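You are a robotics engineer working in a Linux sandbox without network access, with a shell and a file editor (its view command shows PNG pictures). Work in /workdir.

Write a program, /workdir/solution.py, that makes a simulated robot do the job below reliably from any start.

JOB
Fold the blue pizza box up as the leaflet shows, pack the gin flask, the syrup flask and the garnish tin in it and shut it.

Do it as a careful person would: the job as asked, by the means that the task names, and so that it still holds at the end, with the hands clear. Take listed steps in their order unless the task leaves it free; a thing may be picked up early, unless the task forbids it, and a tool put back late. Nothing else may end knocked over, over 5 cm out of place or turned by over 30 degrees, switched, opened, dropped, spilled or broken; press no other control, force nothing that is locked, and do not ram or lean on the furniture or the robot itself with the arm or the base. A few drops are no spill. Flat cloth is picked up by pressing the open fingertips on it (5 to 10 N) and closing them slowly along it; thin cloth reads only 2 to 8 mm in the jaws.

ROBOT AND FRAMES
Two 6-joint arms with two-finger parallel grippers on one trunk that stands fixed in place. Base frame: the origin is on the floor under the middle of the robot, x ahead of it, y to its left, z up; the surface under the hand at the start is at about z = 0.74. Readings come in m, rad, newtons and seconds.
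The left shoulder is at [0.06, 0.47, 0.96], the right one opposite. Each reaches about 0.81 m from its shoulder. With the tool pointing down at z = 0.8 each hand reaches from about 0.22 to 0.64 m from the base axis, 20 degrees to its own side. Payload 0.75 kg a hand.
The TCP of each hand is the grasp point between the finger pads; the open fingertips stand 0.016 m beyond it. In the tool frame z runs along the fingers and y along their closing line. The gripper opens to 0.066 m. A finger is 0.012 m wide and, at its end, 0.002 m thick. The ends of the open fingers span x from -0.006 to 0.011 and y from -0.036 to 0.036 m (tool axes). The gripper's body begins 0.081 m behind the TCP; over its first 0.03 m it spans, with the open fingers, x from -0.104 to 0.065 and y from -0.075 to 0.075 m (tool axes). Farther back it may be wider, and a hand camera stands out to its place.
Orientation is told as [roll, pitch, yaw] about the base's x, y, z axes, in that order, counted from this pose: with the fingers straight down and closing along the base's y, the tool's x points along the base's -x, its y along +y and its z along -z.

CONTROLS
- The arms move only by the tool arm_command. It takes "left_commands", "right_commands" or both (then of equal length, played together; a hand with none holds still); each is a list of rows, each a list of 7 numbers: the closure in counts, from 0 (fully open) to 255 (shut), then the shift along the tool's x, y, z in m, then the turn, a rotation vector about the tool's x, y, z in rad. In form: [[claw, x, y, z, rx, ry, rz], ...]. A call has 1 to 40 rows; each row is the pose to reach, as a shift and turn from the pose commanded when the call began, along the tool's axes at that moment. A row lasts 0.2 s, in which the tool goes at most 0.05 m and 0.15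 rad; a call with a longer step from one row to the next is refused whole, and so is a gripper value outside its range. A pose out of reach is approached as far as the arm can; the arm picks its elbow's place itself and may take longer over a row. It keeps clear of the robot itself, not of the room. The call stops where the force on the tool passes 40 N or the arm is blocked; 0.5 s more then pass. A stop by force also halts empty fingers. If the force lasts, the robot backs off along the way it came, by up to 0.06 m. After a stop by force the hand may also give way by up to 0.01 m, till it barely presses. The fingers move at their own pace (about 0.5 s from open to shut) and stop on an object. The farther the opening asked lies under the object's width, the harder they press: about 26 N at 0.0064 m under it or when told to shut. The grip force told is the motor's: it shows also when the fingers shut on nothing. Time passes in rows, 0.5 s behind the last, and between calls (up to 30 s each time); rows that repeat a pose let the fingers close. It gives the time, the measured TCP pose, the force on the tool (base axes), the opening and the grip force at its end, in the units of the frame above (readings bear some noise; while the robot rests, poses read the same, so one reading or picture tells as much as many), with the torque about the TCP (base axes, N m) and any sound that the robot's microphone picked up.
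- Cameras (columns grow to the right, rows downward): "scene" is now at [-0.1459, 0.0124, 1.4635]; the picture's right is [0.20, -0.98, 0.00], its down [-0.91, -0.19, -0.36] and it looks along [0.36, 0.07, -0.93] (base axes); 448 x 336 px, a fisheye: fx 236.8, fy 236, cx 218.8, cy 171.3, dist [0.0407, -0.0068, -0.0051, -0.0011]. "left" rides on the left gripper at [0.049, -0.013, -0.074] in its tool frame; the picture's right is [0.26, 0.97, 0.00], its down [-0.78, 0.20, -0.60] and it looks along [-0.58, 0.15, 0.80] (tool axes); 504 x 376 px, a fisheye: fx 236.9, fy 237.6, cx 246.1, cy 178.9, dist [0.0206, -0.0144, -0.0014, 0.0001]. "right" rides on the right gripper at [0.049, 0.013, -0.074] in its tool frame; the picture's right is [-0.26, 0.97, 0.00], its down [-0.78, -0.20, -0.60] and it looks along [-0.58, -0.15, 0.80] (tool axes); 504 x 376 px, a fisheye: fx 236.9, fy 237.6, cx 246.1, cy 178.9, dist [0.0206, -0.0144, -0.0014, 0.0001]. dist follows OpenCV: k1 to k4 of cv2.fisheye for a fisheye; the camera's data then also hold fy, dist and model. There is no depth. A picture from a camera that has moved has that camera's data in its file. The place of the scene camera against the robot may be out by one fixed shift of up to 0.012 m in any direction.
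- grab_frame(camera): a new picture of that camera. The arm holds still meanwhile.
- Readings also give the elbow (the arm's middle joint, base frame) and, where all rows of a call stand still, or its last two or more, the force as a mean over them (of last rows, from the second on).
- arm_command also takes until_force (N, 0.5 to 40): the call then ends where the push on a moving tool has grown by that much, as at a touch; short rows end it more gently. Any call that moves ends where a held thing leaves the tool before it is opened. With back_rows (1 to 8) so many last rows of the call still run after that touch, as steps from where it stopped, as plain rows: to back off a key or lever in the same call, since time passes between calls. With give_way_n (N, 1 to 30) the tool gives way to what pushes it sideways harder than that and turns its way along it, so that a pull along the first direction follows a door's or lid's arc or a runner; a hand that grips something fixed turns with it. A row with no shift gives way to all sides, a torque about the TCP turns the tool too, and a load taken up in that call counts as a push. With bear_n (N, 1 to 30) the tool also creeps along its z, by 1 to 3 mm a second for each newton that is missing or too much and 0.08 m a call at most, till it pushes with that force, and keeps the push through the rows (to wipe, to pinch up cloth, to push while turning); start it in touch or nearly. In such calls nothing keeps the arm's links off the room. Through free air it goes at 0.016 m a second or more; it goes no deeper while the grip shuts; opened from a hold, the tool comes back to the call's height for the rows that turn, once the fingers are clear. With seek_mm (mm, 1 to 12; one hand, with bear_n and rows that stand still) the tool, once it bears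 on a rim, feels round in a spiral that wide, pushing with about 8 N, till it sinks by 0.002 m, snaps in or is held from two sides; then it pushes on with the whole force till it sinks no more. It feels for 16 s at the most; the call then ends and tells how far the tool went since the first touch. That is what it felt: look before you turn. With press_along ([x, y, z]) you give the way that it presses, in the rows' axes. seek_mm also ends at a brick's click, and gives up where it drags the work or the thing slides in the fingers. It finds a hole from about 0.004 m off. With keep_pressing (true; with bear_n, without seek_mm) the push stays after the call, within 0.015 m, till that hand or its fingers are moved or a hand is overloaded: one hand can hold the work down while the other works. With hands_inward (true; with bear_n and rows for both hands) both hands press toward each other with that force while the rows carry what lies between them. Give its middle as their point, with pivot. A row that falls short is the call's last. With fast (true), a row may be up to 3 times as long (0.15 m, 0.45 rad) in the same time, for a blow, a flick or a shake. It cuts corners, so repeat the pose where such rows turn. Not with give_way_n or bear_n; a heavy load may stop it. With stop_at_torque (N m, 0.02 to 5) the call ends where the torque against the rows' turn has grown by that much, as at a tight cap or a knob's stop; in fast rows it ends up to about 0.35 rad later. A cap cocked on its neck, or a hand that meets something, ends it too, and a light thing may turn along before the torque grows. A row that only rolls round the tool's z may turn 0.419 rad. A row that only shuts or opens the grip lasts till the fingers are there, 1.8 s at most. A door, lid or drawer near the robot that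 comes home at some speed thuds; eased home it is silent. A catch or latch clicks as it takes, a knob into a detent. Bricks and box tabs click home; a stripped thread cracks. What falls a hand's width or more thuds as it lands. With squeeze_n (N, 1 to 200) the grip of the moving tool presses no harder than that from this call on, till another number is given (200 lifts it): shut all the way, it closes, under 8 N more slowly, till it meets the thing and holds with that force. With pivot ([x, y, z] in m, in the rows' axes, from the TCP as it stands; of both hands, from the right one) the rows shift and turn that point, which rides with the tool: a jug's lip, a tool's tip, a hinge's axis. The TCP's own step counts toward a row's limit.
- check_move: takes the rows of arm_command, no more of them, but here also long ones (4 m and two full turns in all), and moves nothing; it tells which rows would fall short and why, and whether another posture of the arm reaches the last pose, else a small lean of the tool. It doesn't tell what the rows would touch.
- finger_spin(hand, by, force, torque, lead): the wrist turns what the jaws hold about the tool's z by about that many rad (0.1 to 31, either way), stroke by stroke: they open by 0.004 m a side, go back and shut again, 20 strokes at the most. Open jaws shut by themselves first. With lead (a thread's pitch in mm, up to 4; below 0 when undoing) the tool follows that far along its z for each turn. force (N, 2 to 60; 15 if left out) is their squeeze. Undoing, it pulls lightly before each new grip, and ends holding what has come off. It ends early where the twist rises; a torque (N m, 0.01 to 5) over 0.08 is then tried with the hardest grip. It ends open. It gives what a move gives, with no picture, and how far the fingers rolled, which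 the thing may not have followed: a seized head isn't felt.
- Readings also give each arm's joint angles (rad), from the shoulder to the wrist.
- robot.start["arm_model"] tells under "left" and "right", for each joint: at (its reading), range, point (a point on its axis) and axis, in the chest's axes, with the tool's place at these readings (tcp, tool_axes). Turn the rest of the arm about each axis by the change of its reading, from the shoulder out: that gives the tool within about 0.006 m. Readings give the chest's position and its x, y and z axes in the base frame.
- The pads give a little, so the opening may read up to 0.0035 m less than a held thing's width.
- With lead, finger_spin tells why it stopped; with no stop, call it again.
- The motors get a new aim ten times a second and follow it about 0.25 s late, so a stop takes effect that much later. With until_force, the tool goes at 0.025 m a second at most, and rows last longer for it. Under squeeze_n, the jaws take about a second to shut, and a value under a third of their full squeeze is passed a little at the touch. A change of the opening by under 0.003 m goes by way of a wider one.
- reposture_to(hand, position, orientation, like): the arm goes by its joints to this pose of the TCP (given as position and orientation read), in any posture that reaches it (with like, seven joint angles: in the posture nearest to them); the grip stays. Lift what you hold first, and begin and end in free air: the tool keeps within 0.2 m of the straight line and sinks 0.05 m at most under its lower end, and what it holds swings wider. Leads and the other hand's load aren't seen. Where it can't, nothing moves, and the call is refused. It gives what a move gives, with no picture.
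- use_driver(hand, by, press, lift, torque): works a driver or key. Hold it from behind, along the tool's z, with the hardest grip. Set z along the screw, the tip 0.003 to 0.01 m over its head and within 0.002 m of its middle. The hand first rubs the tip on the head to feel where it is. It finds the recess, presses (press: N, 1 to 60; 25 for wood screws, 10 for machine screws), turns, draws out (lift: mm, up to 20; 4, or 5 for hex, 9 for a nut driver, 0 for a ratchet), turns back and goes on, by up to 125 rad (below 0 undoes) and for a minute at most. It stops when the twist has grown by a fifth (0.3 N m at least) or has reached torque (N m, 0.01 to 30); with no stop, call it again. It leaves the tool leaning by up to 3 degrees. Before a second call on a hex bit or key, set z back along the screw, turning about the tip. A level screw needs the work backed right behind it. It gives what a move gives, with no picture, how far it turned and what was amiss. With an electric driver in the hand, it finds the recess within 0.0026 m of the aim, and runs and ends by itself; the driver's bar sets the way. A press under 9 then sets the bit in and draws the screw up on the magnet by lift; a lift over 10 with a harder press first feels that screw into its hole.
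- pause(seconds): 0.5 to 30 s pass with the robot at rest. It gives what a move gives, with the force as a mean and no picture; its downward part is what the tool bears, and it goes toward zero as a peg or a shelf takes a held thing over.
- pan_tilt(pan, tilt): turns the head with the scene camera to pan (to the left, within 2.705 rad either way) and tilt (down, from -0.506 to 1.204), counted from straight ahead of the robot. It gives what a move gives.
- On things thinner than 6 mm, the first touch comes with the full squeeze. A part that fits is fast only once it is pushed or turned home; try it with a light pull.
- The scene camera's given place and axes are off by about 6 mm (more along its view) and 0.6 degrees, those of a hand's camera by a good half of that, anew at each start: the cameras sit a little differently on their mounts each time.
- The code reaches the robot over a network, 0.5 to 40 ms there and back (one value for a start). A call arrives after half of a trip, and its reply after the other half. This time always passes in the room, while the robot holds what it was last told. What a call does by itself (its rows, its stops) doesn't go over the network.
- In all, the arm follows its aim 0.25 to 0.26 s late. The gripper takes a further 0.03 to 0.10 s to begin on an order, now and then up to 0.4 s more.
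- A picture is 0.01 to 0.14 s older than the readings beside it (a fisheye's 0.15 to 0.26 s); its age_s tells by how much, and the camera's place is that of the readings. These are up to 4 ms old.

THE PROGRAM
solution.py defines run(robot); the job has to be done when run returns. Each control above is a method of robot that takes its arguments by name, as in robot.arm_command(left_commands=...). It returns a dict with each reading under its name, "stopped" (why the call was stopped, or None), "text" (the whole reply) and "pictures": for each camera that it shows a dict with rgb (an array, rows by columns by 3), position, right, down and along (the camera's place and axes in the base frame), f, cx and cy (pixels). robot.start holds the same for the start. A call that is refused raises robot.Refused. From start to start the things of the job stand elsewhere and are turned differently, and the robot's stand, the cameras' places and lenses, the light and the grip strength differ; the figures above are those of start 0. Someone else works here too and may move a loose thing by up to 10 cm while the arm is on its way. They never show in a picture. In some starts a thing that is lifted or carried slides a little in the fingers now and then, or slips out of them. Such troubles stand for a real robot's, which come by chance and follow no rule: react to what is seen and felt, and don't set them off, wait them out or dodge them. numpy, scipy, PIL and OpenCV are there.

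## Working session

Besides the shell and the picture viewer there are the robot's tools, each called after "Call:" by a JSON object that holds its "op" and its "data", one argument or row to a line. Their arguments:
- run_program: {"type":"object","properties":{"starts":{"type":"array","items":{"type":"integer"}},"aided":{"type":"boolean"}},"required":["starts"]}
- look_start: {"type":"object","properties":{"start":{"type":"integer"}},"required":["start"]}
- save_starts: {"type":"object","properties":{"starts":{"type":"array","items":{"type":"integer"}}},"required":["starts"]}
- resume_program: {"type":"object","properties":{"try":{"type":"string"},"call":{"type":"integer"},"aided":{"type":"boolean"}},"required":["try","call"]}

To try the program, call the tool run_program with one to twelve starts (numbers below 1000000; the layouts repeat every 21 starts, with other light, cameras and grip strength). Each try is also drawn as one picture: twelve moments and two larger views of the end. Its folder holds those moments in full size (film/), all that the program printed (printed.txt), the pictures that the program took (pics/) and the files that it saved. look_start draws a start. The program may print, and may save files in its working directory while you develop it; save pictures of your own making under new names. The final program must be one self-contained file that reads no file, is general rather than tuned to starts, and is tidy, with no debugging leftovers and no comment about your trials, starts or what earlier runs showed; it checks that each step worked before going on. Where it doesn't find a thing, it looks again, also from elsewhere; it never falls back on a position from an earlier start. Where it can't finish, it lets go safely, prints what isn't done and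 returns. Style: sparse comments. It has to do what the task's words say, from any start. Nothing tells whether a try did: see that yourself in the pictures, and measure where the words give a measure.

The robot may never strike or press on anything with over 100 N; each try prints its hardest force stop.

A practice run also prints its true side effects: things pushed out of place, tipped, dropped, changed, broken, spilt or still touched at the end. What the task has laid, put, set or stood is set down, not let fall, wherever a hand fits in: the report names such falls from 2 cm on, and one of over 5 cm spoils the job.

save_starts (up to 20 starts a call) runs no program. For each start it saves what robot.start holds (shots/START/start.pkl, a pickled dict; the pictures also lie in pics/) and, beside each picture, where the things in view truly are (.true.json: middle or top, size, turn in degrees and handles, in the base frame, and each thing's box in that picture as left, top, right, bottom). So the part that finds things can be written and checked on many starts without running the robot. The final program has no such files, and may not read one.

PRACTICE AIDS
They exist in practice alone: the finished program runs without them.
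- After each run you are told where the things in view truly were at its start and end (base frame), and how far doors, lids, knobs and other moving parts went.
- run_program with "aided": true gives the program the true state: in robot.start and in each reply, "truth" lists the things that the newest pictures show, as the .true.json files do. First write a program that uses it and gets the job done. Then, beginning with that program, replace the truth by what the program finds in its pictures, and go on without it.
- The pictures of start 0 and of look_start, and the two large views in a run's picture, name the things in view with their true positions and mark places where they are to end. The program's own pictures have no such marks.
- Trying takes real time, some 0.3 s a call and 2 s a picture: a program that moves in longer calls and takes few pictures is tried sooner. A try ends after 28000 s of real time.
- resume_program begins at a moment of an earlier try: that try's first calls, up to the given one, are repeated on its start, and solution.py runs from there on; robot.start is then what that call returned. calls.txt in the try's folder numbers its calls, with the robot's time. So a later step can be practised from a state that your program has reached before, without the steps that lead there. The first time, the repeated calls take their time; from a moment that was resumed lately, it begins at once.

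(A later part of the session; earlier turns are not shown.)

```bash
cd /workdir && cat fold.py && cat main.py
```

```text
# Where both arms reach the box best for each fold: x, y and turn. The box's own x points to its far side, its y to its front.
FLAT = 0.36, -0.14, -5
NEAR_PLACE = 0.415, -0.115, -8
EAR_PLACE = 0.36, -0.125, 0
FRONT_PLACE = 0.36, -0.108, 3
LID_PLACE = 0.36, -0.035, 0


def station(place):
    return planar(place[0], place[1], D(place[2]))


def is_at(g, place, within=0.015, turned=7):
    d, a = apart(g.B, station(place))
    return d < within and a < D(turned)


def leaning(g, a, x, y, lean):
    v = apply(np.linalg.inv(g.B), shoulder(a.h))[:2] - np.array([x, y]) / 1000
    return aim(math.degrees(math.atan2(v[1], v[0])) - math.copysign(72, lean), 0, lean)


def press(g, a, x, y, R, force=20, opening=OPEN, z=3):
    a.finger(0)
    a.go(g.B @ hand([x, y, z + 37], R), OPEN, 0.04)
    B = g.look(a, needed=False)
    a.move(B @ hand([x, y, z + 17], R), opening=opening)
    a.settle(B @ hand([x, y, z + 9], R), 0.004)
    a.move(B @ hand([x, y, z + 2], R), step=0.004)
    a.move(a.want, push=(0, 0, -force - 3))
    a.rest()


def touch(g, a, goal, wanted):
    """Where and how the hand best presses on the blank, near y = wanted, to slide it to the goal."""
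    H = cv2.dilate(g.room, np.ones((9, 9)))

    def cost(way):
        ends = [B @ hand([*way[:2], 0], way[2]) for B in (g.B, goal)]
        borne = all(g.table[spots(apply(T, [[0, 0.04, 0], [0, -0.04, 0]]))].all() for T in ends)
        free = borne and all(clearance(H, up(0.008) @ T, OPEN) > 0 for T in ends)
        return sum(effort(a.h, T) for T in ends) + abs(way[1] - wanted) / 100 + abs(way[0]) / 100 if free else math.inf

    if a is g.right:
        ways = itertools.product((-45, 0, 45), (-240, -180, -120, -70, -30), (aim(0), aim(180)))
    else:
        ways = [(x, y, leaning(g, a, x, y, lean)) for x, y, lean in itertools.product((-45, 0, 45), (60, 120, 175), (20, 30, 38))]
    best = min(ways, key=cost)
    return best if cost(best) < math.inf else None


def drag(g):
    """Slides the flat blank to its working place under the pressed fingertips; it takes both hands to turn it."""
    turn = apart(g.B, station(FLAT))[1]
    goal = blend(g.B, station(FLAT), min(1, D(45) / max(turn, 1e-6)))
    touches = {g.right: touch(g, g.right, goal, -240), g.left: touch(g, g.left, goal, 175)}
    if turn < D(4) or not all(touches.values()):
        goal = pose(station(FLAT)[:3, 3], g.B[:3, :3])
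        touches = {g.right: touch(g, g.right, goal, -70)}
    if not all(touches.values()):
        raise Failed('the blank is out of reach')
    for a, way in touches.items():
        press(g, a, *way, 13)
    legs = {}
    for a in touches:
        way = [up(-0.006 * (a is g.right)) @ blend(g.B, goal, k / 6) @ np.linalg.inv(g.B) @ a.want for k in range(1, 7)]
        ahead = (way[-1] - a.want)[:3, 3]
        legs[a] = way, 7 * ahead / (np.linalg.norm(ahead) + 0.005) - [0, 0, 13]
    together(legs, 0.006)
    g.B = goal
    for a in touches:
        a.rise()
    g.park()
    g.watch(0.25)


def ready(g):
    q = ik('right', g.B @ hand([155, -20, 0], aim(0, -20), 30))
    return is_at(g, FLAT, 0.02, 8) and q is not None and q[1] < HIGH[1]


def take_wall(g, y):
    a = g.right
    H = lambda z: hand([91.5 + 24 * cos(g.angles[FAR]), y, z], aim(0))
    a.finger(0)
    a.go(g.B @ H(72), 0.04)
    B = g.look(a)
    a.move(B @ H(24), step=0.01)
    a.pinch()
    return a.want


def slide(g, a, place):
    """Moves the box, held by a wall, to the place."""
    M = station(place) @ np.linalg.inv(g.B)
    a.move(up(0.003) @ a.want, up(0.003) @ M @ a.want, M @ a.want, step=0.008, turn=0.04)
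    g.B = station(place)


def bring(g, place):
    if not is_at(g, place, 0.012, 5):
        g.park(g.left)
        take_wall(g, -50)
        slide(g, g.right, place)
        g.right.jaws(0.03)
        g.right.rise(0.05)


def crack(g, part, place, then):
    """Starts a stiff crease: one hand pins the panel by its hinge while the other tips the base up by the far wall."""
    a, pin = g.right, g.left
    g.park(pin)
    take_wall(g, -50 if part == NEAR else -45)
    slide(g, a, place)
    B, held = g.B, np.linalg.inv(g.B) @ a.want
    if part == NEAR:
        press(g, pin, -106, 20, aim(180, 0, -22), opening=0.004)
        turn, most, rest = lambda t: twist([0, 0, 0, 0, -D(t), 0], [-0.0915, 0, 0]), 42, 18
    else:
        press(g, pin, 0, 111, aim(180, 0, -25), opening=0.004)
        turn, most, rest = lambda t: twist([0, 0, 0, -D(t), 0, 0], [0, 0.0965, 0]), 36, 15
    tip = apply(held, a.spot)
    arc = lambda t: B @ hand(apply(turn(t), tip) * 1000, turn(t / 2 if part == NEAR else t * 0.3)[:3, :3] @ aim(0))
    g.expect({part: rest}, {part: 0}, doubt=5)
    a.move(*map(arc, range(6, most + 1, 6)), step=0.012)
    g.pause(6)
    a.move(*map(arc, range(most - 6, 17, -6)), step=0.012)
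    pin.rise(0.07)
    g.park(pin)
    a.move(*map(arc, (12, 6, 0)), step=0.012)
    g.B = B
    if then != place:
        slide(g, a, then)
    a.jaws(0.03)
    a.rise(0.05)
    a.go(g.B @ (hand([-120, -20, 70], aim(180, 0, 0)) if part == NEAR else hand([0, 110, 110], aim(0, 0, -25))), OPEN)
    g.look(a)


def scoop(g, a, E):
    """Works a fingertip against the flat side's cut edge and lifts it by friction, feeling for a slip."""
    H = lambda t, lean, out, dz: B @ E @ hand([51.3 * cos(t) + out, 0, 51.3 * sin(t) + dz + 3 * sin(lean)], aim(0, -lean), 30)
    F = lambda inward, lift: (B @ E)[:3, :3] @ [-inward, 0, lift]
    stages = (2, 12, 0, 10, 0), (6, 18, 0, 10, 1), (12, 20, 0, 10, 2), (20, 20, 0, 10, 1), (32, 18, 1, 9, 0), (45, 12, 3, 7, 0)
    for _ in range(4):
        B = g.B
        a.go(H(0, 2, 8, 30), 0.06, 0.03)
        a.settle(H(0, 2, 7, 12))
        B = g.look(a)
        if g.angles[FAR] > 8:
            return None
        a.move(H(0, 2, 5, 4), H(0, 2, 5, -2), step=0.004, push=[F(0, 0), F(0, -4)])
        B = B @ up(a.tip(B)[2] / 1000)
        for k in range(2):
            a.move(H(0, 2 + 2 * k, -1, -1), step=0.003, push=F(11, -5))
            a.move(H(0, 20, -1, -1), turn=0.04, push=F(11, -6))
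            a.move(H(0, 20, 3, -1), H(0, 4 + 3 * k, 4, -1), step=0.003, turn=0.05, push=F(-2, -4))
        a.move(H(0, 7, -1, -1), step=0.003, push=F(12, -5))
        more = 2
        for t, lean, deep, push, lift in stages:
            a.move(H(t, lean, -1, -deep), push=F(push + more, lift), step=0.003, turn=0.05)
            felt = 2 * a.squeeze()
            if felt < 0.15 * push:
                break
            more = np.clip(more + 0.8 * (push - felt), -3, 8) if push > 9 else more / 2
        else:
            a.move(H(60, 8, -1, -4), H(75, 4, 0, -10), push=[F(7, 0), F(5, 0)], step=0.004)
            return B
        a.rise(0.01)
        g.expect({FAR: 0}, {FAR: max(0, t / 2 - 5)}, doubt=4)
    raise Failed('the side slips off the fingertip')


def fold_side(g, s):
    """Folds the side far past upright and holds it there, so that it springs back to a right angle."""
    a, pin, part = g.right, g.left, ('side', s)
    if s < 0:
        bring(g, NEAR_PLACE)
    elif g.angles[part] <= 8 and not ready(g):
        drag(g)
    a.go(g.B @ hand([110 * s, -80, 80], aim(90 - 90 * s)), OPEN)
    if s > 0:
        press(g, pin, -45, 0, leaning(g, pin, -45, 0, -35))
    else:
        press(g, pin, 18, 15, aim(198, 0, -33), opening=0.046)
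    E = pose([0.0915 * s, -0.02, 0], Rz(D(90 - 90 * s)))
    H = lambda t, lean, out, dz: B @ E @ hand([51.3 * cos(t) + out, 0, 51.3 * sin(t) + dz], aim(0, -lean), 30)
    F = lambda inward, lift: (B @ E)[:3, :3] @ [-inward, 0, lift]
    a.finger(30)
    B = scoop(g, a, E) if s > 0 and g.angles[part] <= 8 else None
    if B is None:
        B = g.B
        a.go(H(g.angles[part], 5, 8, 20), 0.06)
        B, t0 = g.look(a), g.angles[part]
        deep = min(12, 51.3 * sin(t0) - 1)
        a.move(H(t0, 5, 8, -deep), H(t0, 8, -1, -deep), push=[F(0, 0), F(3, 0)], step=0.005)
        a.move(*[H(t, 8 if t < 65 else 4, -1, -10) for t in np.linspace(t0, max(t0, 75), 6)[1:]], push=F(4, 0.5), step=0.004)
    g.expect({part: 92}, {part: 70}, {part: 40}, {part: 10})
    for e in 1, -1:
        g.angles['ear', s, e], g.doubt['ear', s, e] = -28, 14
    r = lambda t: 36 + max(0, t - 100) / 9
    arc = lambda t: B @ E @ hand([r(t) * cos(t) + 1.5 * sin(t), -25 * s, r(t) * sin(t) + 1.5 - 1.5 * cos(t)], aim(0, 0, 6 - 6 * s), 14)
    a.move(arc(90), opening=0.028, push=F(5, 0), step=0.005)
    a.finger(14)
    for way, step in ((100, 110, 120), 0.006), ((128, 136, 143, 149, 155), 0.0025):
        a.move(*map(arc, way), push=[F(5 * sin(t), 5 * cos(t)) for t in way], step=step, hold=8 * (way[-1] < 155))
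    g.expect({part: 135})
    B, t = g.look(a, needed=False), 155
    g.expect({part: 92}, {part: 70}, {part: 40}, {part: 10})
    for _ in range(8):
        x, _, z = a.tip(B @ E)
        reached = math.degrees(math.atan2(z - 1.5, x) + math.asin(1.5 / math.hypot(x, z - 1.5)))
        if reached > 154.5:
            break
        t += min(6, 157.5 - reached)
        a.move(arc(t), push=F(5 * sin(t), 5 * cos(t)), step=0.002, hold=3)
    a.force = a.force / 2
    a.rest()
    g.pause(12)
    a.move(*[up(-0.003 * (t < 125)) @ arc(t) for t in np.linspace(150, 80, 6)[1:]], step=0.008)
    a.rise(0.045)
    pin.rise()
    g.park(pin)
    a.go(g.B @ hand([70 * s, -20, 90], aim(90 - 90 * s)), OPEN)
    g.look(a)


EARS = [('ear', s, e) for e in (1, -1) for s in (1, -1)]


def fold_ears(g):
    """Pinches each ear from above and over-folds it about its crease."""
    a = g.right
    bring(g, EAR_PLACE)
    press(g, g.left, 0, 180, aim(180, 0, -30), 12)
    a.finger(0)
    for part in EARS:
        _, s, e = part
        if g.angles[part] > 75:
            continue
        r, low, least, most, rest = (30, 34, -30, 146, 85) if e > 0 else (41, 35, -20, 155, 92)
        lean = lambda t: -14 * np.clip(1 - t / 70, 0, 1) * (s > 0 < e)
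        ear = lambda t: B @ pose([0.0915 * s, 0.0932 * e, 0], Rz(D(t * s * e)))
        P = lambda t, z=low: ear(t) @ hand([0, r * e, z], aim(0 if s * e > 0 else 180, 0, lean(t)))
        B = g.B
        a.go(P(max(least + 5, g.angles[part]), 68), 0.05)
        B, t0 = g.look(a), g.angles[part] + 6 if g.angles[part] > 15 else least
        a.move(P(t0, 68), P(t0), step=0.01)
        g.expect({part: -40}, {part: 45}, {part: 85}, {part: 0})
        a.pinch()
        g.expect({part: rest}, {part: 45}, {part: t0})
        a.move(*map(P, np.linspace(t0, most, 12)[1:]), turn=0.09)
        g.pause(10)
        if a.opening() < 0.001:
            raise Failed('the ear slipped from the fingers')
        g.expect({part: rest}, {part: 55}, doubt=5)
        a.move(*map(P, np.linspace(most, 90, 5)), turn=0.12)
        a.jaws(0.02)
        a.move(P(90, 68), P(90, 85), opening=[None, OPEN], step=0.015)
        g.look(a, needed=False)
    g.left.rise()


def raise_front(g):
    a, E = g.left, pose([-0.015, 0.0965, 0], Rz(D(90)))
    H = lambda t, lean, out, dz, y=30: B @ E @ hand([105.5 * cos(t) + out, 0, 105.5 * sin(t) + dz], aim(0, -lean), y)
    F = lambda inward, lift: (B @ E)[:3, :3] @ [-inward, 0, lift]
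    B = g.B
    a.finger(30)
    a.go(H(g.angles['front'], 20, 12, 20), 0.06)
    B, t0 = g.look(a), g.angles['front']
    deep = min(16, 105.5 * sin(t0) - 2)
    g.expect({'front': 44}, {'front': t0}, doubt=6)
    a.move(H(t0, 20, 16, -deep), H(t0, 24, -6, -deep), step=0.008)
    a.move(*[H(t, 32 - t / 2.5, -6, -16) for t in np.linspace(t0, 50, 5)[1:]], push=F(1, 1), step=0.006)
    a.move(H(60, 8, -3, -16), H(72, 8, 0, -16), H(85, 8, 1, -16, 22), H(95, 8, 1, -16, 14),
           opening=[0.06, 0.06, 0.044, 0.028], push=F(3, 0), step=0.006)
    g.pause(8)
    a.move(*[H(t, 8, 2, -14, 14) for t in (80, 65, 50, 40)], H(40, 8, 10, 35, 14), step=0.012)


ROLL = 'front', 'top', 'inner'
ROLLS = [dict(zip(ROLL, angles)) for angles in ((90, 81, 98), (52, 55, 30), (52, 50, 64), (52, 15, 74))]


def roll_front(g):
    """Raises the front wall and rolls the inner wall over the ears till its tabs reach the base."""
    a, pin, E = g.left, g.right, pose([-0.02, 0, 0], Rz(D(90)))
    bring(g, FRONT_PLACE)
    press(g, pin, -10, -20, aim(0, 0, -33))
    if g.angles['front'] < 33:
        raise_front(g)

    def behind(front, top, inner=0, out=0, dz=0):
        way = max(front + top + inner, 102)
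        y, z = apply(panel_frames({'front': front, 'top': top, 'inner': inner})['inner'], [0, 0.202, 0])[1:] * 1000
        return B @ E @ hand([y - 28 * cos(way) + out, 0, z - 28 * sin(way) + dz], aim(0, -20, 10), -36)

    def squeeze(y, z, lean, less=None, push=(0, 0), **kw):
        width = (98 - y) / cos(lean)
        a.finger(-width / 2)
        T = B @ E @ hand([y - 3, 0, z], aim(0, -lean, 10), -width / 2)
        a.move(T, opening=None if less is None else (width - less) / 1000, push=F(*push), **kw)

    astride = lambda front, out=0, dz=0: B @ E @ hand([97 + 42 * cos(front) + out, 0, 42 * sin(front) + dz], aim(0, -35, 10), 33)
    F = lambda inward, down: B[:3, :3] @ [0, -inward, -down]
    B = g.B
    a.finger(-36)
    a.go(behind(*map(g.angles.get, ROLL), 12, 50), OPEN)
    B = g.look(a)
    f0, t0, i0 = map(g.angles.get, ROLL)
    if f0 < 30:
        raise Failed('the front wall fell back')
    g.expect(*ROLLS, dict(zip(ROLL, (f0, t0, i0))), doubt=2)
    if t0 + i0 < 50:
        a.move(behind(f0, t0, i0, 12, 50), behind(f0, t0, i0, 12), behind(f0, t0, i0), step=0.008)
        a.move(*[behind(f, t0, i0) for f in np.linspace(f0, 92, 5)[1:]], push=F(2, 0), step=0.008)
        way = [t for t in (12, 25, 40, 55, 70) if t > t0] + [90]
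        a.move(*[behind(92, t) for t in way], push=[F(8 * cos(t), 8 * sin(t)) for t in way], step=0.005)
    else:
        a.finger(33)
        a.move(astride(f0, 16, 70), astride(f0, 16), step=0.01)
        a.move(*map(astride, np.linspace(f0, 92, 5)), push=F(4, 0), step=0.006)
        squeeze(60, 68, 35, 0, (4, 0), step=0.005)
    squeeze(61, 54, 20, 0, (5, 6), step=0.003, hold=2)
    for y, z, lean, inward in (61, 46, 18, 4), (64, 34, 13, 2), (67, 22, 7, 0), (71, 14, 0, 0):
        squeeze(y, z, lean, 0 if z < 40 else None, (inward, 11), step=0.003)
    for _ in range(5):
        if a.tip(B)[2] < 9.5:
            break
        z -= min(4, a.tip(B)[2] - 7.5)
        squeeze(y, z, 0, None, (0, 11), step=0.001, hold=1)
    z = a.tip(B)[2]
    for y, less in (77, 5), (83, 5), (89, 9):
        squeeze(y, z, 0, less, (0, 5), step=0.003, hold=2)
    with contextlib.suppress(Failed):
        squeeze(y, z - 2, 0, None, (0, 13), hold=1)
        squeeze(y, z - 2, -8, None, (0, 13), turn=0.04)
        g.pause(4)
    squeeze(y, z + 2, 0)
    a.jaws(0.03)
    a.jaws(OPEN)
    a.rise(0.08)
    pin.rise(0.07)
    g.park(pin)
    a.go(g.B @ hand([0, 70, 90], aim(90, 0, 10)))
    locked(g)
    g.look(a)


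def locked(g):
    """Whether both tabs were heard to click, which fixes the tray's shape."""
    if g.clicks >= 2:
        g.know({**ROLLS[0], **dict.fromkeys([FAR, NEAR, *EARS[:2]], 90)})
    return g.clicks >= 2


def rolled(g):
    return locked(g) or g.angles['front'] > 80 and g.angles['top'] + g.angles['inner'] > 160


def seat_tabs(g):
    """Squeezes the rolled wall and drags it down, or presses on it from above, till the tabs click home."""
    a = g.left
    H = lambda z, lean=0: B @ hand([x, 92, z], aim(90, -lean, 16))
    for x in 0, -45, 30:
        if g.clicks < 2:
            B = g.B
            a.finger(0)
            a.go(H(75), 0.05)
            B = g.look(a)
            a.move(H(75), H(14), step=0.012)
            a.jaws(0.004, 4)
            a.move(H(12), H(12, -8), push=(0, 0, -14), turn=0.04)
            a.move(H(12, -4))
            a.jaws(0.03)
            a.rise(0.07)
        if g.clicks < 2:
            press(g, a, x, 92, aim(180, 0, -15), 18, z=54)
            a.rise()
    if g.clicks < 2:
        g.expect(*ROLLS, doubt=2)
        raise Failed('the tabs do not click')


def past(part, least):
    return lambda g: g.angles[part] >= least


def roomy(step):
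    """The step, after a look that nothing has come into the box's way."""
    def both(g):
        g.survey()
        make_room(g)
        step(g)
    return both


# Each step: its name, the test that it is done, and the work.
STEPS = [
    ('find the blank', lambda g: g.table is not None, find_things),
    ('lay the blank ready', ready, lambda g: (make_room(g), drag(g))),
    ('fold up the far side', past(FAR, 87), lambda g: (make_room(g), fold_side(g, 1))),
    ('crease the near side', past(NEAR, 10), roomy(lambda g: crack(g, NEAR, NEAR_PLACE, NEAR_PLACE))),
    ('fold up the near side', past(NEAR, 87), lambda g: fold_side(g, -1)),
    ('turn the ears in', lambda g: min(map(g.angles.get, EARS)) > 75, fold_ears),
    ('crease the front wall', past('front', 9), roomy(lambda g: crack(g, 'front', EAR_PLACE, FRONT_PLACE))),
    ('roll the front wall over', rolled, roll_front),
    ('click the tabs home', locked, lambda g: seat_tabs(g) if rolled(g) else roll_front(g)),
    ('fold up the back wall', past('back', 25), fold_back),
    ('fold the far wing', past(('wing', 1), 44), lambda g: fold_wing(g, 1)),
    ('fold the near wing', past(('wing', -1), 44), lambda g: fold_wing(g, -1)),
    ('fold the flap', past('flap', 55), fold_flap),
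    ('set the flap', past('flap', 85), flatten_flap),
    *[('pack the ' + name, functools.partial(packed, name=name), functools.partial(pack, name=name)) for name in ITEMS],
    ('keep the items clear of the flap', lambda g: not astray(g), lambda g: pack(g, astray(g)[0])),
    ('tuck the wings in', tucked, tuck_wings),
    ('shut the lid', lambda g: swing(g) > 178.5, lambda g: shut(g) if tucked(g) else tuck_wings(g)),
]


def attempt(g, what, done, step):
    """Tries the step till it is seen done, starting afresh from a new look after each mishap."""
    trouble = None
    for _ in range(8):
        try:
            if trouble:
                g.let_go()
                if g.table is not None:
                    g.options.reverse()
                    g.angles.update(g.options[0])
                    g.survey()
                trouble = None
            if not done(g):
                step(g)
            if done(g):
                return None
        except (Failed, g.robot.Refused, ValueError) as error:
            trouble = str(error)
            print('Could not %s this time: %s.' % (what, trouble))
    return trouble or 'it does not stay as it should'


def run(robot):
    g = Job(robot)
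    for k, step in enumerate(STEPS):
        trouble = attempt(g, *step)
        if trouble:
            with contextlib.suppress(Failed, robot.Refused, ValueError):
                g.let_go()
            print('Not done: %s (%s).' % (', '.join(what for what, _, _ in STEPS[k:]), trouble))
            return
    print('The box is folded, packed and shut.')
```

```bash
cd /workdir && cat see.py | sed -n 1,306p; cat t14.py; cat ends.py; cat mk.py
```

```text
# The open fingers' outlines in a hand camera's picture, in pixels from its centre.
FINGERS = [[(-62, -38), (-80, -44), (-190, 35), (-280, 40), (-280, 220), (-85, 220)],
           [(66, -74), (215, -45), (280, -52), (280, 220), (185, 220), (66, -48)]]
NO_ERROR = np.zeros(6)
STRIP = np.arange(-8, 8.1, 0.5)
TAPER = np.exp(-STRIP ** 2 / 32) / np.exp(-STRIP ** 2 / 32).sum()


def clear_view(cam, name, opening=OPEN, loaded=False):
    """Where the picture shows the room, not the fingers, their load or the lens's rim."""
    mask = np.zeros(cam.rgb.shape[:2], np.uint8)
    cv2.circle(mask, tuple(map(int, cam.c)), 250, 1, -1)
    for finger, way in zip(FINGERS, (1, -1)) if name in SIDE else []:
        P = np.array(finger, float)
        shift = way * (OPEN - opening) * np.outer(1200 + 8 * np.maximum(P[:, 1], 0), [1, -0.22])
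        cv2.fillPoly(mask, [np.int32((P + shift) * [SIDE[name], 1] + cam.c)], 0)
    if loaded:
        cv2.ellipse(mask, tuple(map(int, cam.c - [0, 20])), (85, 150), -14 * SIDE[name], 0, 360, 0, -1)
    return mask.astype(np.float32)


def blueness(rgb):
    f = cv2.GaussianBlur(rgb.astype(np.float32), (0, 0), 0.6)
    return np.clip(5 * (f[..., 2] - f[..., 0]) / (f[..., 2] + f[..., 0] + 16), -1, 1)


def cast(cam, prisms, frames, uv):
    rays = (cam.ray(uv.reshape(-1, 2)) @ cam.R.T).astype(np.float32)
    hits = np.array([(np.full(len(rays), 8.0), -np.ones(len(rays)))] + [p.hit(frames[p.part], cam.p, rays) for p in prisms])
    first = hits[:, 0].argmin(0)
    return [v.reshape(uv.shape[:-1]) for v in (*hits[first, :, np.arange(len(rays))].T, first - 1)]


class Edges:
    """Short lines across the model's visible edges, and how well the picture matches each at each shift."""

    def __init__(self, cam, image, prisms, frames, reach, gap):
        self.cam = cam
        P = np.vstack([apply(frames[p.part], p.marks) for p in prisms])
        uv = cam.project(P)
        way = cam.project(np.vstack([apply(frames[p.part], p.marks + p.ways) for p in prisms])) - uv
        length = np.linalg.norm(way, axis=1) + 1e-9
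        keep = np.diff(np.floor(np.cumsum(length) / gap), prepend=0) > 0
        keep &= sample(cv2.dilate(cam.view, np.ones((21, 21))), uv[:, None])[:, 0] > 0.5
        i = np.flatnonzero(keep)
        source = np.concatenate([[k] * len(p.marks) for k, p in enumerate(prisms)])
        if len(i):
            depth, _, first = cast(cam, prisms, frames, uv[i])
            i = i[(depth > np.linalg.norm(P[i] - cam.p, axis=1) - 0.008) | (first == source[i]) & (prisms is BOX)]
        if not len(i):
            raise Failed('the thing is out of view')
        n = np.c_[-way[i, 1], way[i, 0]] / length[i, None]
        T = cast(cam, prisms, frames, uv[i, None] + n[:, None] * STRIP[:, None])[1]
        T = gaussian_filter1d(T, 1.6, axis=1, mode='nearest')
        T -= (T @ TAPER)[:, None]
        power = T ** 2 @ TAPER
        ok = power > min(0.3, power.max())
        i, self.n, T = i[ok], n[ok], T[ok] * TAPER / power[ok, None]
        self.uv = uv[i]
        self.parts = list(dict.fromkeys(p.part for p in prisms))
        self.owner = np.array([self.parts.index(p.part) for p in prisms])[source[i]]
        self.local = np.vstack([p.marks for p in prisms])[i]
        self.shifts = np.arange(-reach, reach + 0.1, 0.5)
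        U = self.uv[:, None] + self.n[:, None] * np.arange(-reach - 8, reach + 8.1, 0.5)[:, None]
        seen = sliding_window_view(sample(cam.view, U), len(STRIP), 1)[..., 6:-6].min(2) > 0.9
        match = np.einsum('idk,ik->id', sliding_window_view(sample(image, U), len(STRIP), 1), T)
        self.seen, self.match = seen, np.clip(match, 0, 1.2) * seen

    def moved(self, frames):
        M = np.array([frames[part] for part in self.parts])[self.owner]
        return ((self.cam.project(np.einsum('nij,nj->ni', M[:, :3, :3], self.local) + M[:, :3, 3]) - self.uv) * self.n).sum(1)

    def at(self, table, d):
        k = np.rint((d - self.shifts[0]) * 2).astype(int)
        return np.where((k >= 0) & (k < table.shape[1]), table[np.arange(len(table)), np.clip(k, 0, table.shape[1] - 1)], 0)

    def climb(self, J, x0, X, blurs):
        """Draws each row of X toward the matching edges near it, against a unit prior."""
        m = self.match
        peaks = np.pad(m[:, 1:-1] * (m[:, 1:-1] >= m[:, 2:]) * (m[:, 1:-1] > m[:, :-2]), ((0, 0), (1, 1))) ** 2
        for blur in blurs:
            G = np.exp(-(self.shifts[:, None] - self.shifts) ** 2 / (2 * blur ** 2))
            mass = peaks @ G
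            aim = peaks * self.shifts @ G / (mass + 1e-9)
            for _ in range(3):
                d = (X - x0) @ J.T
                w = self.at(mass / (mass + 0.15), d) / max(blur, 2.0) ** 2
                H = (J.T * w[:, None]) @ J + np.eye(len(x0))
                X = np.linalg.solve(H, ((w * (self.at(aim, d) + J @ x0)) @ J)[..., None])[..., 0]
        score = self.at(mass, (X - x0) @ J.T).sum(1) - (X ** 2).sum(1)
        return X[score.argmax()], H[score.argmax()]


def fit(cam, image, prisms, frames_at, size, reaches=(45, 20, 8), gap=6):
    """The unit-prior parameters x for which frames_at(x) matches the picture, their covariance and the edges."""
    x, rng = np.zeros(size), np.random.default_rng(0)
    for k, reach in enumerate(reaches):
        edges = Edges(cam, image, prisms, frames_at(x), reach, gap)
        J = np.array([edges.moved(frames_at(x + 0.01 * e)) * 100 for e in np.eye(size)]).T
        X = x + rng.normal(size=(60 if k < len(reaches) - 1 else 1, size)) / (1 + 2 * k)
        X[0] = x
        x, H = edges.climb(J, x, X, [b for b in (10, 6, 3.5, 2, 1.2) if b <= max(2, reach / 4)])
    d = edges.moved(frames_at(x))
    edges.found = np.max([edges.at(edges.match, d + k) for k in (-1, 0, 1)], 0) > 0.3
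    edges.shown = edges.at(edges.seen, d) > 0
    return x, np.linalg.inv(H), edges


def planar(x, y, yaw):
    return pose([x, y, TABLE], Rz(yaw))


def twist(v, about):
    R = expR(v[3:])
    return pose(about - R @ about + v[:3], R)


class Sight:
    """The box fitted to one picture: B as this camera sees it, place for the world, angles and their spreads."""

    def __init__(self, cam, B, angles, free, slack, error, about, guess=NO_ERROR, **kw):
        scale = np.r_[slack, error, np.radians(list(free.values()))]

        def state(x):
            v = x * scale
            place = pose([v[0], v[1], 0]) @ B @ pose([0, 0, 0], Rz(v[2]))
            turned = {k: angles.get(k, 0) + math.degrees(a) for k, a in zip(free, v[9:])}
            return place, twist(v[3:9], about) @ place, {**angles, **turned}

        def frames_at(x):
            _, Bx, ax = state(x)
            return {k: Bx @ F for k, F in panel_frames(ax).items()}

        start = np.r_[0, 0, 0, guess, [0] * len(free)]
        x, cov, self.edges = fit(cam, blueness(cam.rgb), BOX, lambda x: frames_at(start + x), len(scale), **kw)
        self.odd, x = float(x @ x), start + x
        (self.place, self.B, self.angles), self.error = state(x), x[3:9]
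        self.spread = dict(zip(free, np.sqrt(np.diag(cov))[9:] * list(free.values())))
        self.found, self.shown = int(self.edges.found.sum()), int(self.edges.shown.sum())
        self.score = 1.5 * self.found - 0.5 * self.shown - float(x @ x)


CELL = 0.003
GRID = np.stack(np.meshgrid(np.arange(0.1, 0.85, CELL), np.arange(-0.75, 0.48, CELL), indexing='ij'), -1)
DISC = [(24 * cos(a), 24 * sin(a)) for a in range(0, 360, 30)]
FLASK = [(19, -46), (19, 22), (9, 28), (9, 46), (-9, 46), (-9, 28), (-19, 22), (-19, -46)]
ITEMS = {'gin flask': FLASK, 'syrup flask': FLASK, 'garnish tin': DISC}
GLASS = [Prism(0, FLASK[:3] + FLASK[5:], 1, 21, [1] * 8, [1, 21]), Prism(0, FLASK[2:6], 3, 19, [1] * 6, [3, 19])]


def from_above(cam, image, z):
    return sample(image, cam.project(np.dstack([GRID, np.full(GRID.shape[:2], TABLE + z)])))


def cells(P):
    return np.int32(np.rint((np.asarray(P)[..., 1::-1] - GRID[0, 0, ::-1]) / CELL))


def footprint(outline, T):
    return apply(T, np.c_[outline, np.zeros(len(outline))] / 1000)


def paint(shapes, margin=0.0):
    mask = np.zeros(GRID.shape[:2], np.uint8)
    for P in shapes:
        cv2.fillConvexPoly(mask, cv2.convexHull(cells(P)), 1)
    return cv2.distanceTransform(1 - mask, cv2.DIST_L2, 5) * CELL <= margin


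def box_shapes(B, angles):
    F = panel_frames(angles)
    return [apply(B @ F[p.part], p.corners) for p in BOX]


def best_match(image, mask, centre, turns, allowed, ring=3):
    """Where, and turned by how much about its centre, the mask fits the image best: x, y, turn and score."""
    c = cells(centre)
    r = int(np.abs(np.argwhere(mask)[:, ::-1] - c).max() * 1.2) + ring + 3
    best = (0, 0, 0, -9)
    for turn in turns:
        M = cv2.getRotationMatrix2D(tuple(map(float, c)), turn, 1)
        M[:, 2] += r - c
        inner = cv2.warpAffine(mask.astype(np.float32), M, (2 * r + 1, 2 * r + 1))
        rim = cv2.dilate(inner, np.ones((2 * ring + 1,) * 2)) - inner
        score = cv2.filter2D(image, -1, inner / inner.sum() - rim / rim.sum(), borderType=cv2.BORDER_CONSTANT) / 2
        at = np.unravel_index(np.where(allowed, score, -9).argmax(), score.shape)
        best = max(best, (*GRID[at], D(turn), score[at]), key=lambda b: b[3])
    return best


def near(centre, radius):
    return np.linalg.norm(GRID - centre[:2], axis=2) < radius


def tones(cam, table):
    """How much each pixel looks like wood and like each item, from -1 to 1, going by the colour seen on the table."""
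    rgb = cv2.GaussianBlur(cam.rgb.astype(np.float32), (0, 0), 0.6)
    f = np.log(rgb + 8)
    u, v, top = f[..., 1] - f[..., 0], f[..., 2] - f[..., 1], f.max(2)
    pixels = np.indices(u.shape)[::-1].reshape(2, -1).T
    warm = table[spots(cam.on_plane(pixels, TABLE))].reshape(u.shape) & (cam.view > 0)
    warm &= (u + v < -0.2) & (top > 4.5) & (np.abs(u - v / 1.9) < 0.15) & (rgb[..., 1] < 250)
    if warm.sum() < 150:
        raise Failed('the table is out of view')
    lime, grey, cool, light = (w - np.median(w[warm]) for w in (u - v / 1.9, v, u + v, top))
    fold = lambda *parts: np.clip(np.min(parts, 0), -1, 1).astype(np.float32)
    glare = fold(rgb[..., 1] - 245, 225 - rgb[..., 2])
    no_glare = np.maximum((245 - rgb[..., 0]) / 8, (-0.04 - grey) / 0.08)
    flask = fold((lime - 0.17) / 0.12, (0.42 - grey) / 0.1, (top - 3.3) / 0.3, no_glare)
    pale = fold((grey - 0.15) / 0.07, (0.22 - u - v) / 0.1, (0.15 - lime) / 0.08, (top - 4.0) / 0.3)
    wood = np.maximum(fold((0.14 - grey) / 0.05, (0.13 - np.abs(lime)) / 0.05, (light + 0.8) / 0.2), glare)
    return {'wood': wood, 'flask': flask, 'green': fold((cool - 0.1) / 0.1, flask), 'pale': np.where(top > 4.3, pale, pale * 0.2)}


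def opened(mask, size):
    return cv2.morphologyEx(np.uint8(mask), cv2.MORPH_OPEN, np.ones((size, size)))


def table_top(cam, blank):
    """The table round the blank, and what the leaflet hides of it; that shadow's near rim is the leaflet's foot."""
    ahead = GRID[..., 0] > 0.2
    tone = tones(cam, paint(blank, 0.06) & ahead)
    _, labels, stats, _ = cv2.connectedComponentsWithStats(opened((from_above(cam, tone['wood'], 0) > 0) & ahead, 3))
    top = paint([GRID[np.isin(labels, 1 + np.flatnonzero(stats[1:, 4] > 0.2 * stats[1:, 4].max()))]])
    paper = from_above(cam, np.maximum(tone['pale'], blueness(cam.rgb) - 0.5), 0) > 0
    paper &= (GRID[..., 0] > 0.45) & top.any(0) & ~paint(blank, 0.02)
    return top, opened(1 - opened(~paper, 5), 23) > 0


def find_box(cam, B, angles, turns, radius):
    """The box's most likely places within the radius of B, one for each list of turns."""
    mask = paint([cam.on_plane(cam.project(P), TABLE) for P in box_shapes(B, angles)])
    image = from_above(cam, blueness(cam.rgb), 0)
    found = [best_match(image, mask, B[:3, 3], some, near(B[:3, 3], radius), 6) for some in turns]
    return [pose([x, y, TABLE], Rz(turn) @ B[:3, :3]) for x, y, turn, _ in found]


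def find_items(cam, table, within=True, least=0.4):
    found, here, tone = {}, planar(0.4, 0, 0), tones(cam, table)
    flasks, green, pale = (from_above(cam, tone[k] * cam.view, z) for k, z in (('flask', 0.014), ('green', 0.014), ('pale', 0.022)))
    shape = paint([footprint(FLASK[:2] + FLASK[6:], here), footprint(FLASK[2:6], here)])
    for _ in range(2):
        x, y, turn, score = best_match(flasks, shape, here[:3, 3], range(0, 360, 10), table & within)
        if score > 0.35:
            body = paint([footprint(FLASK, planar(x, y, turn))])
            gin = (green[body] > 0).sum() > 0.18 * (flasks[body] > 0).sum()
            found.setdefault('gin flask' if gin else 'syrup flask', planar(x, y, turn))
            flasks[body] = -1
    x, y, _, score = best_match(pale, paint([footprint(DISC, here)]), here[:3, 3], [0], table & within, 4)
    if score > least:
        found['garnish tin'] = planar(x, y, 0)
    return found


def fit_flask(cam, table, T):
    state = lambda x: pose([0.005 * x[0], 0.005 * x[1], 0]) @ T @ pose([0, 0, 0], Rz(x[2] * 0.1))
    return state(fit(cam, tones(cam, table)['flask'], GLASS, lambda x: {0: state(x)}, 3, (20, 8), 3)[0])


def fit_tin(cam, T):
    """Fits the two rings of the lid's label and rim, whose size also gives the distance."""
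    image = np.log(cv2.GaussianBlur(cam.rgb.astype(np.float32), (0, 0), 0.7) + 20)
    ring = np.array([(cos(a), sin(a), 0) for a in range(0, 360, 12)])
    top = T[:3, 3] + [0, 0, 0.024]
    for span in 0.012, 0.002:
        x, y, k = np.stack(np.meshgrid(*[np.linspace(-span, span, 13)] * 3)).reshape(3, -1)
        P = top + np.c_[x, y, 0 * x] + np.outer(2 * k, (top - cam.p) / np.linalg.norm(top - cam.p))
        at = lambda r: sample(image, cam.project(P[:, None] + r * ring))
        edge = lambda r: np.tanh(np.linalg.norm(at(r - 0.0012) - at(r + 0.0012), axis=2) / 0.5).mean(1)
        top = P[np.argmax(edge(0.0184) + edge(0.0235) - 0.03 * ((P[:, 2] - TABLE - 0.024) / 0.008) ** 2)]
    return pose(top - [0, 0, 0.024], T[:3, :3])


def face_points(outline):
    P = np.array(outline, np.float32)
    grid = np.stack(np.meshgrid(*map(np.arange, P.min(0), P.max(0) + 0.1, (2.0, 2.0))), -1).reshape(-1, 2)
    way = np.roll(P, -1, 0) - P
    inside = ((grid[:, None] - P) * (way[:, ::-1] * [-1, 1])).sum(2).min(1) > -1e-3
    return np.c_[grid[inside], np.full(inside.sum(), 3)] / 1000


FACES = {name: face_points(panel[3]) for name, panel in PANELS.items()}
FINGER = np.array([(x, y, 16 - s) for s in (0, 12, 24, 36, 48)
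                   for x in (-4 - s / 8, 3.5, 10 + s / 8) for y in (0, 1.5 + 0.31 * s, 3 + 0.62 * s)]) / 1000
BODY = np.array([(x, y, -81) for x in range(-104, 70, 13) for w in [75 if abs(x) < 30 else 30] for y in np.linspace(-w, w, 7)]) / 1000


def box_heights(B, angles):
    F = panel_frames(angles)
    P = np.vstack([apply(B @ F[name], points) for name, points in FACES.items()])
    H = np.zeros(GRID.shape[:2], np.float32)
    np.maximum.at(H, spots(P), np.float32(P[:, 2] - TABLE))
    return H


def spots(P):
    return tuple(np.clip(cells(P)[:, ::-1], 0, np.array(GRID.shape[:2]) - 1).T)


def clearance(H, T, opening):
    """How far the hand at T stays above the heights H."""
    finger = FINGER + [0, opening / 2, 0]
    P = apply(T, np.vstack([finger, finger * [1, -1, 1], BODY]))
    return (P[:, 2] - TABLE - H[spots(P)]).min()
from t10 import *
d='runs/101_start2031'; ims=[]
B=planar(0.36,-0.142,D(-9))
def go(n,opts,ears=-28,ed=14,B=B,show=True):
    c,T=cam_at(d,n); 
    for o in opts:
        ang={FAR:o,('ear',1,1):ears,('ear',1,-1):ears}; dbt={FAR:8,('ear',1,1):ed,('ear',1,-1):ed}
        s=Sight(c,B,ang,dbt,(.005,.005,.02),HAND_ERROR,T[:3,3])
        tx='%d opt%d %d/%d odd%.0f sc%.0f far%.0f+-%.1f e%.0f'%(n,o,s.found,s.shown,s.odd,s.score,s.angles[FAR],s.spread[FAR],s.angles['ear',1,-1]); print(tx,np.round(s.error*HAND_ERROR*1000),np.round(s.place[:2,3]*1000),round(heading(s.place)))
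        if show: ims.append(overlay(c,BOX,fr(s.B,s.angles),s.edges,1,tx,False))
go(217,[0,10],0,1,show=False)
go(239,[135,22]); go(249,[92,70,40,10]); go(275,[92,40,15]); go(249,[40,10],0,14,show=False)
sheet(ims,3)
import sys,glob,cv2,numpy as np
rows=[]
for d in sorted(glob.glob('runs/%s*'%sys.argv[1])):
    L=sorted(glob.glob(d+'/pics/*_left.png'),key=lambda p:int(p.split('/')[-1].split('_')[0]))
    ims=[cv2.resize(cv2.imread(p),(380,284)) for p in (L[-6],L[-1])]
    cv2.putText(ims[0],d[5:],(5,20),0,0.6,(0,255,255),2); rows.append(np.hstack(ims))
while len(rows)%2: rows.append(0*rows[0])
cv2.imwrite('v/a.png',np.vstack([np.hstack(rows[i:i+2]) for i in range(0,len(rows),2)]))
# usage: mk.py final | mk.py UNTIL TRIES [RUN STEP]
import sys,base64,pickle,glob,zlib
FILES=('kin.py','cam.py','model.py','arm.py','see.py','core.py','fold.py','lid.py','items.py','main.py')
def source(dev=True):
    src='';spans=[]
    for f in FILES:
        n=src.count('\n'); src+=open(f).read()
        if f in FILES[5:9]: spans.append((f,n,src.count('\n')))
    return src+(open('dev.py').read()+f'\nSPANS = {spans!r}\n' if dev else '')
if __name__=='__main__':
    a=sys.argv[1:]; st=''
    if a[0]=='final': open('solution.py','w').write(source(False)); sys.exit()
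    if len(a)>2:
        d=glob.glob(f'runs/{a[2]}*')[0]; b=open(f'{d}/cp_{a[3]}.pkl','rb').read(); st=base64.b64encode(zlib.compress(b)).decode(); print('resume',d,'call',pickle.loads(b)['spy']['calls'])
    open('solution.py','w').write(source()+f'STATE, UNTIL, TRIES = {st!r}, {int(a[0])}, {int(a[1])}\n')
```

```bash
cd /workdir && python3 ends.py 101 && ls runs | tail -15
```

```text
098_start36
099_start2023
100_start2023
101_start2024
101_start2025
101_start2026
101_start2027
101_start2028
101_start2029
101_start2030
101_start2031
101_start2032
101_start2034
101_start2039
101_start2044
```

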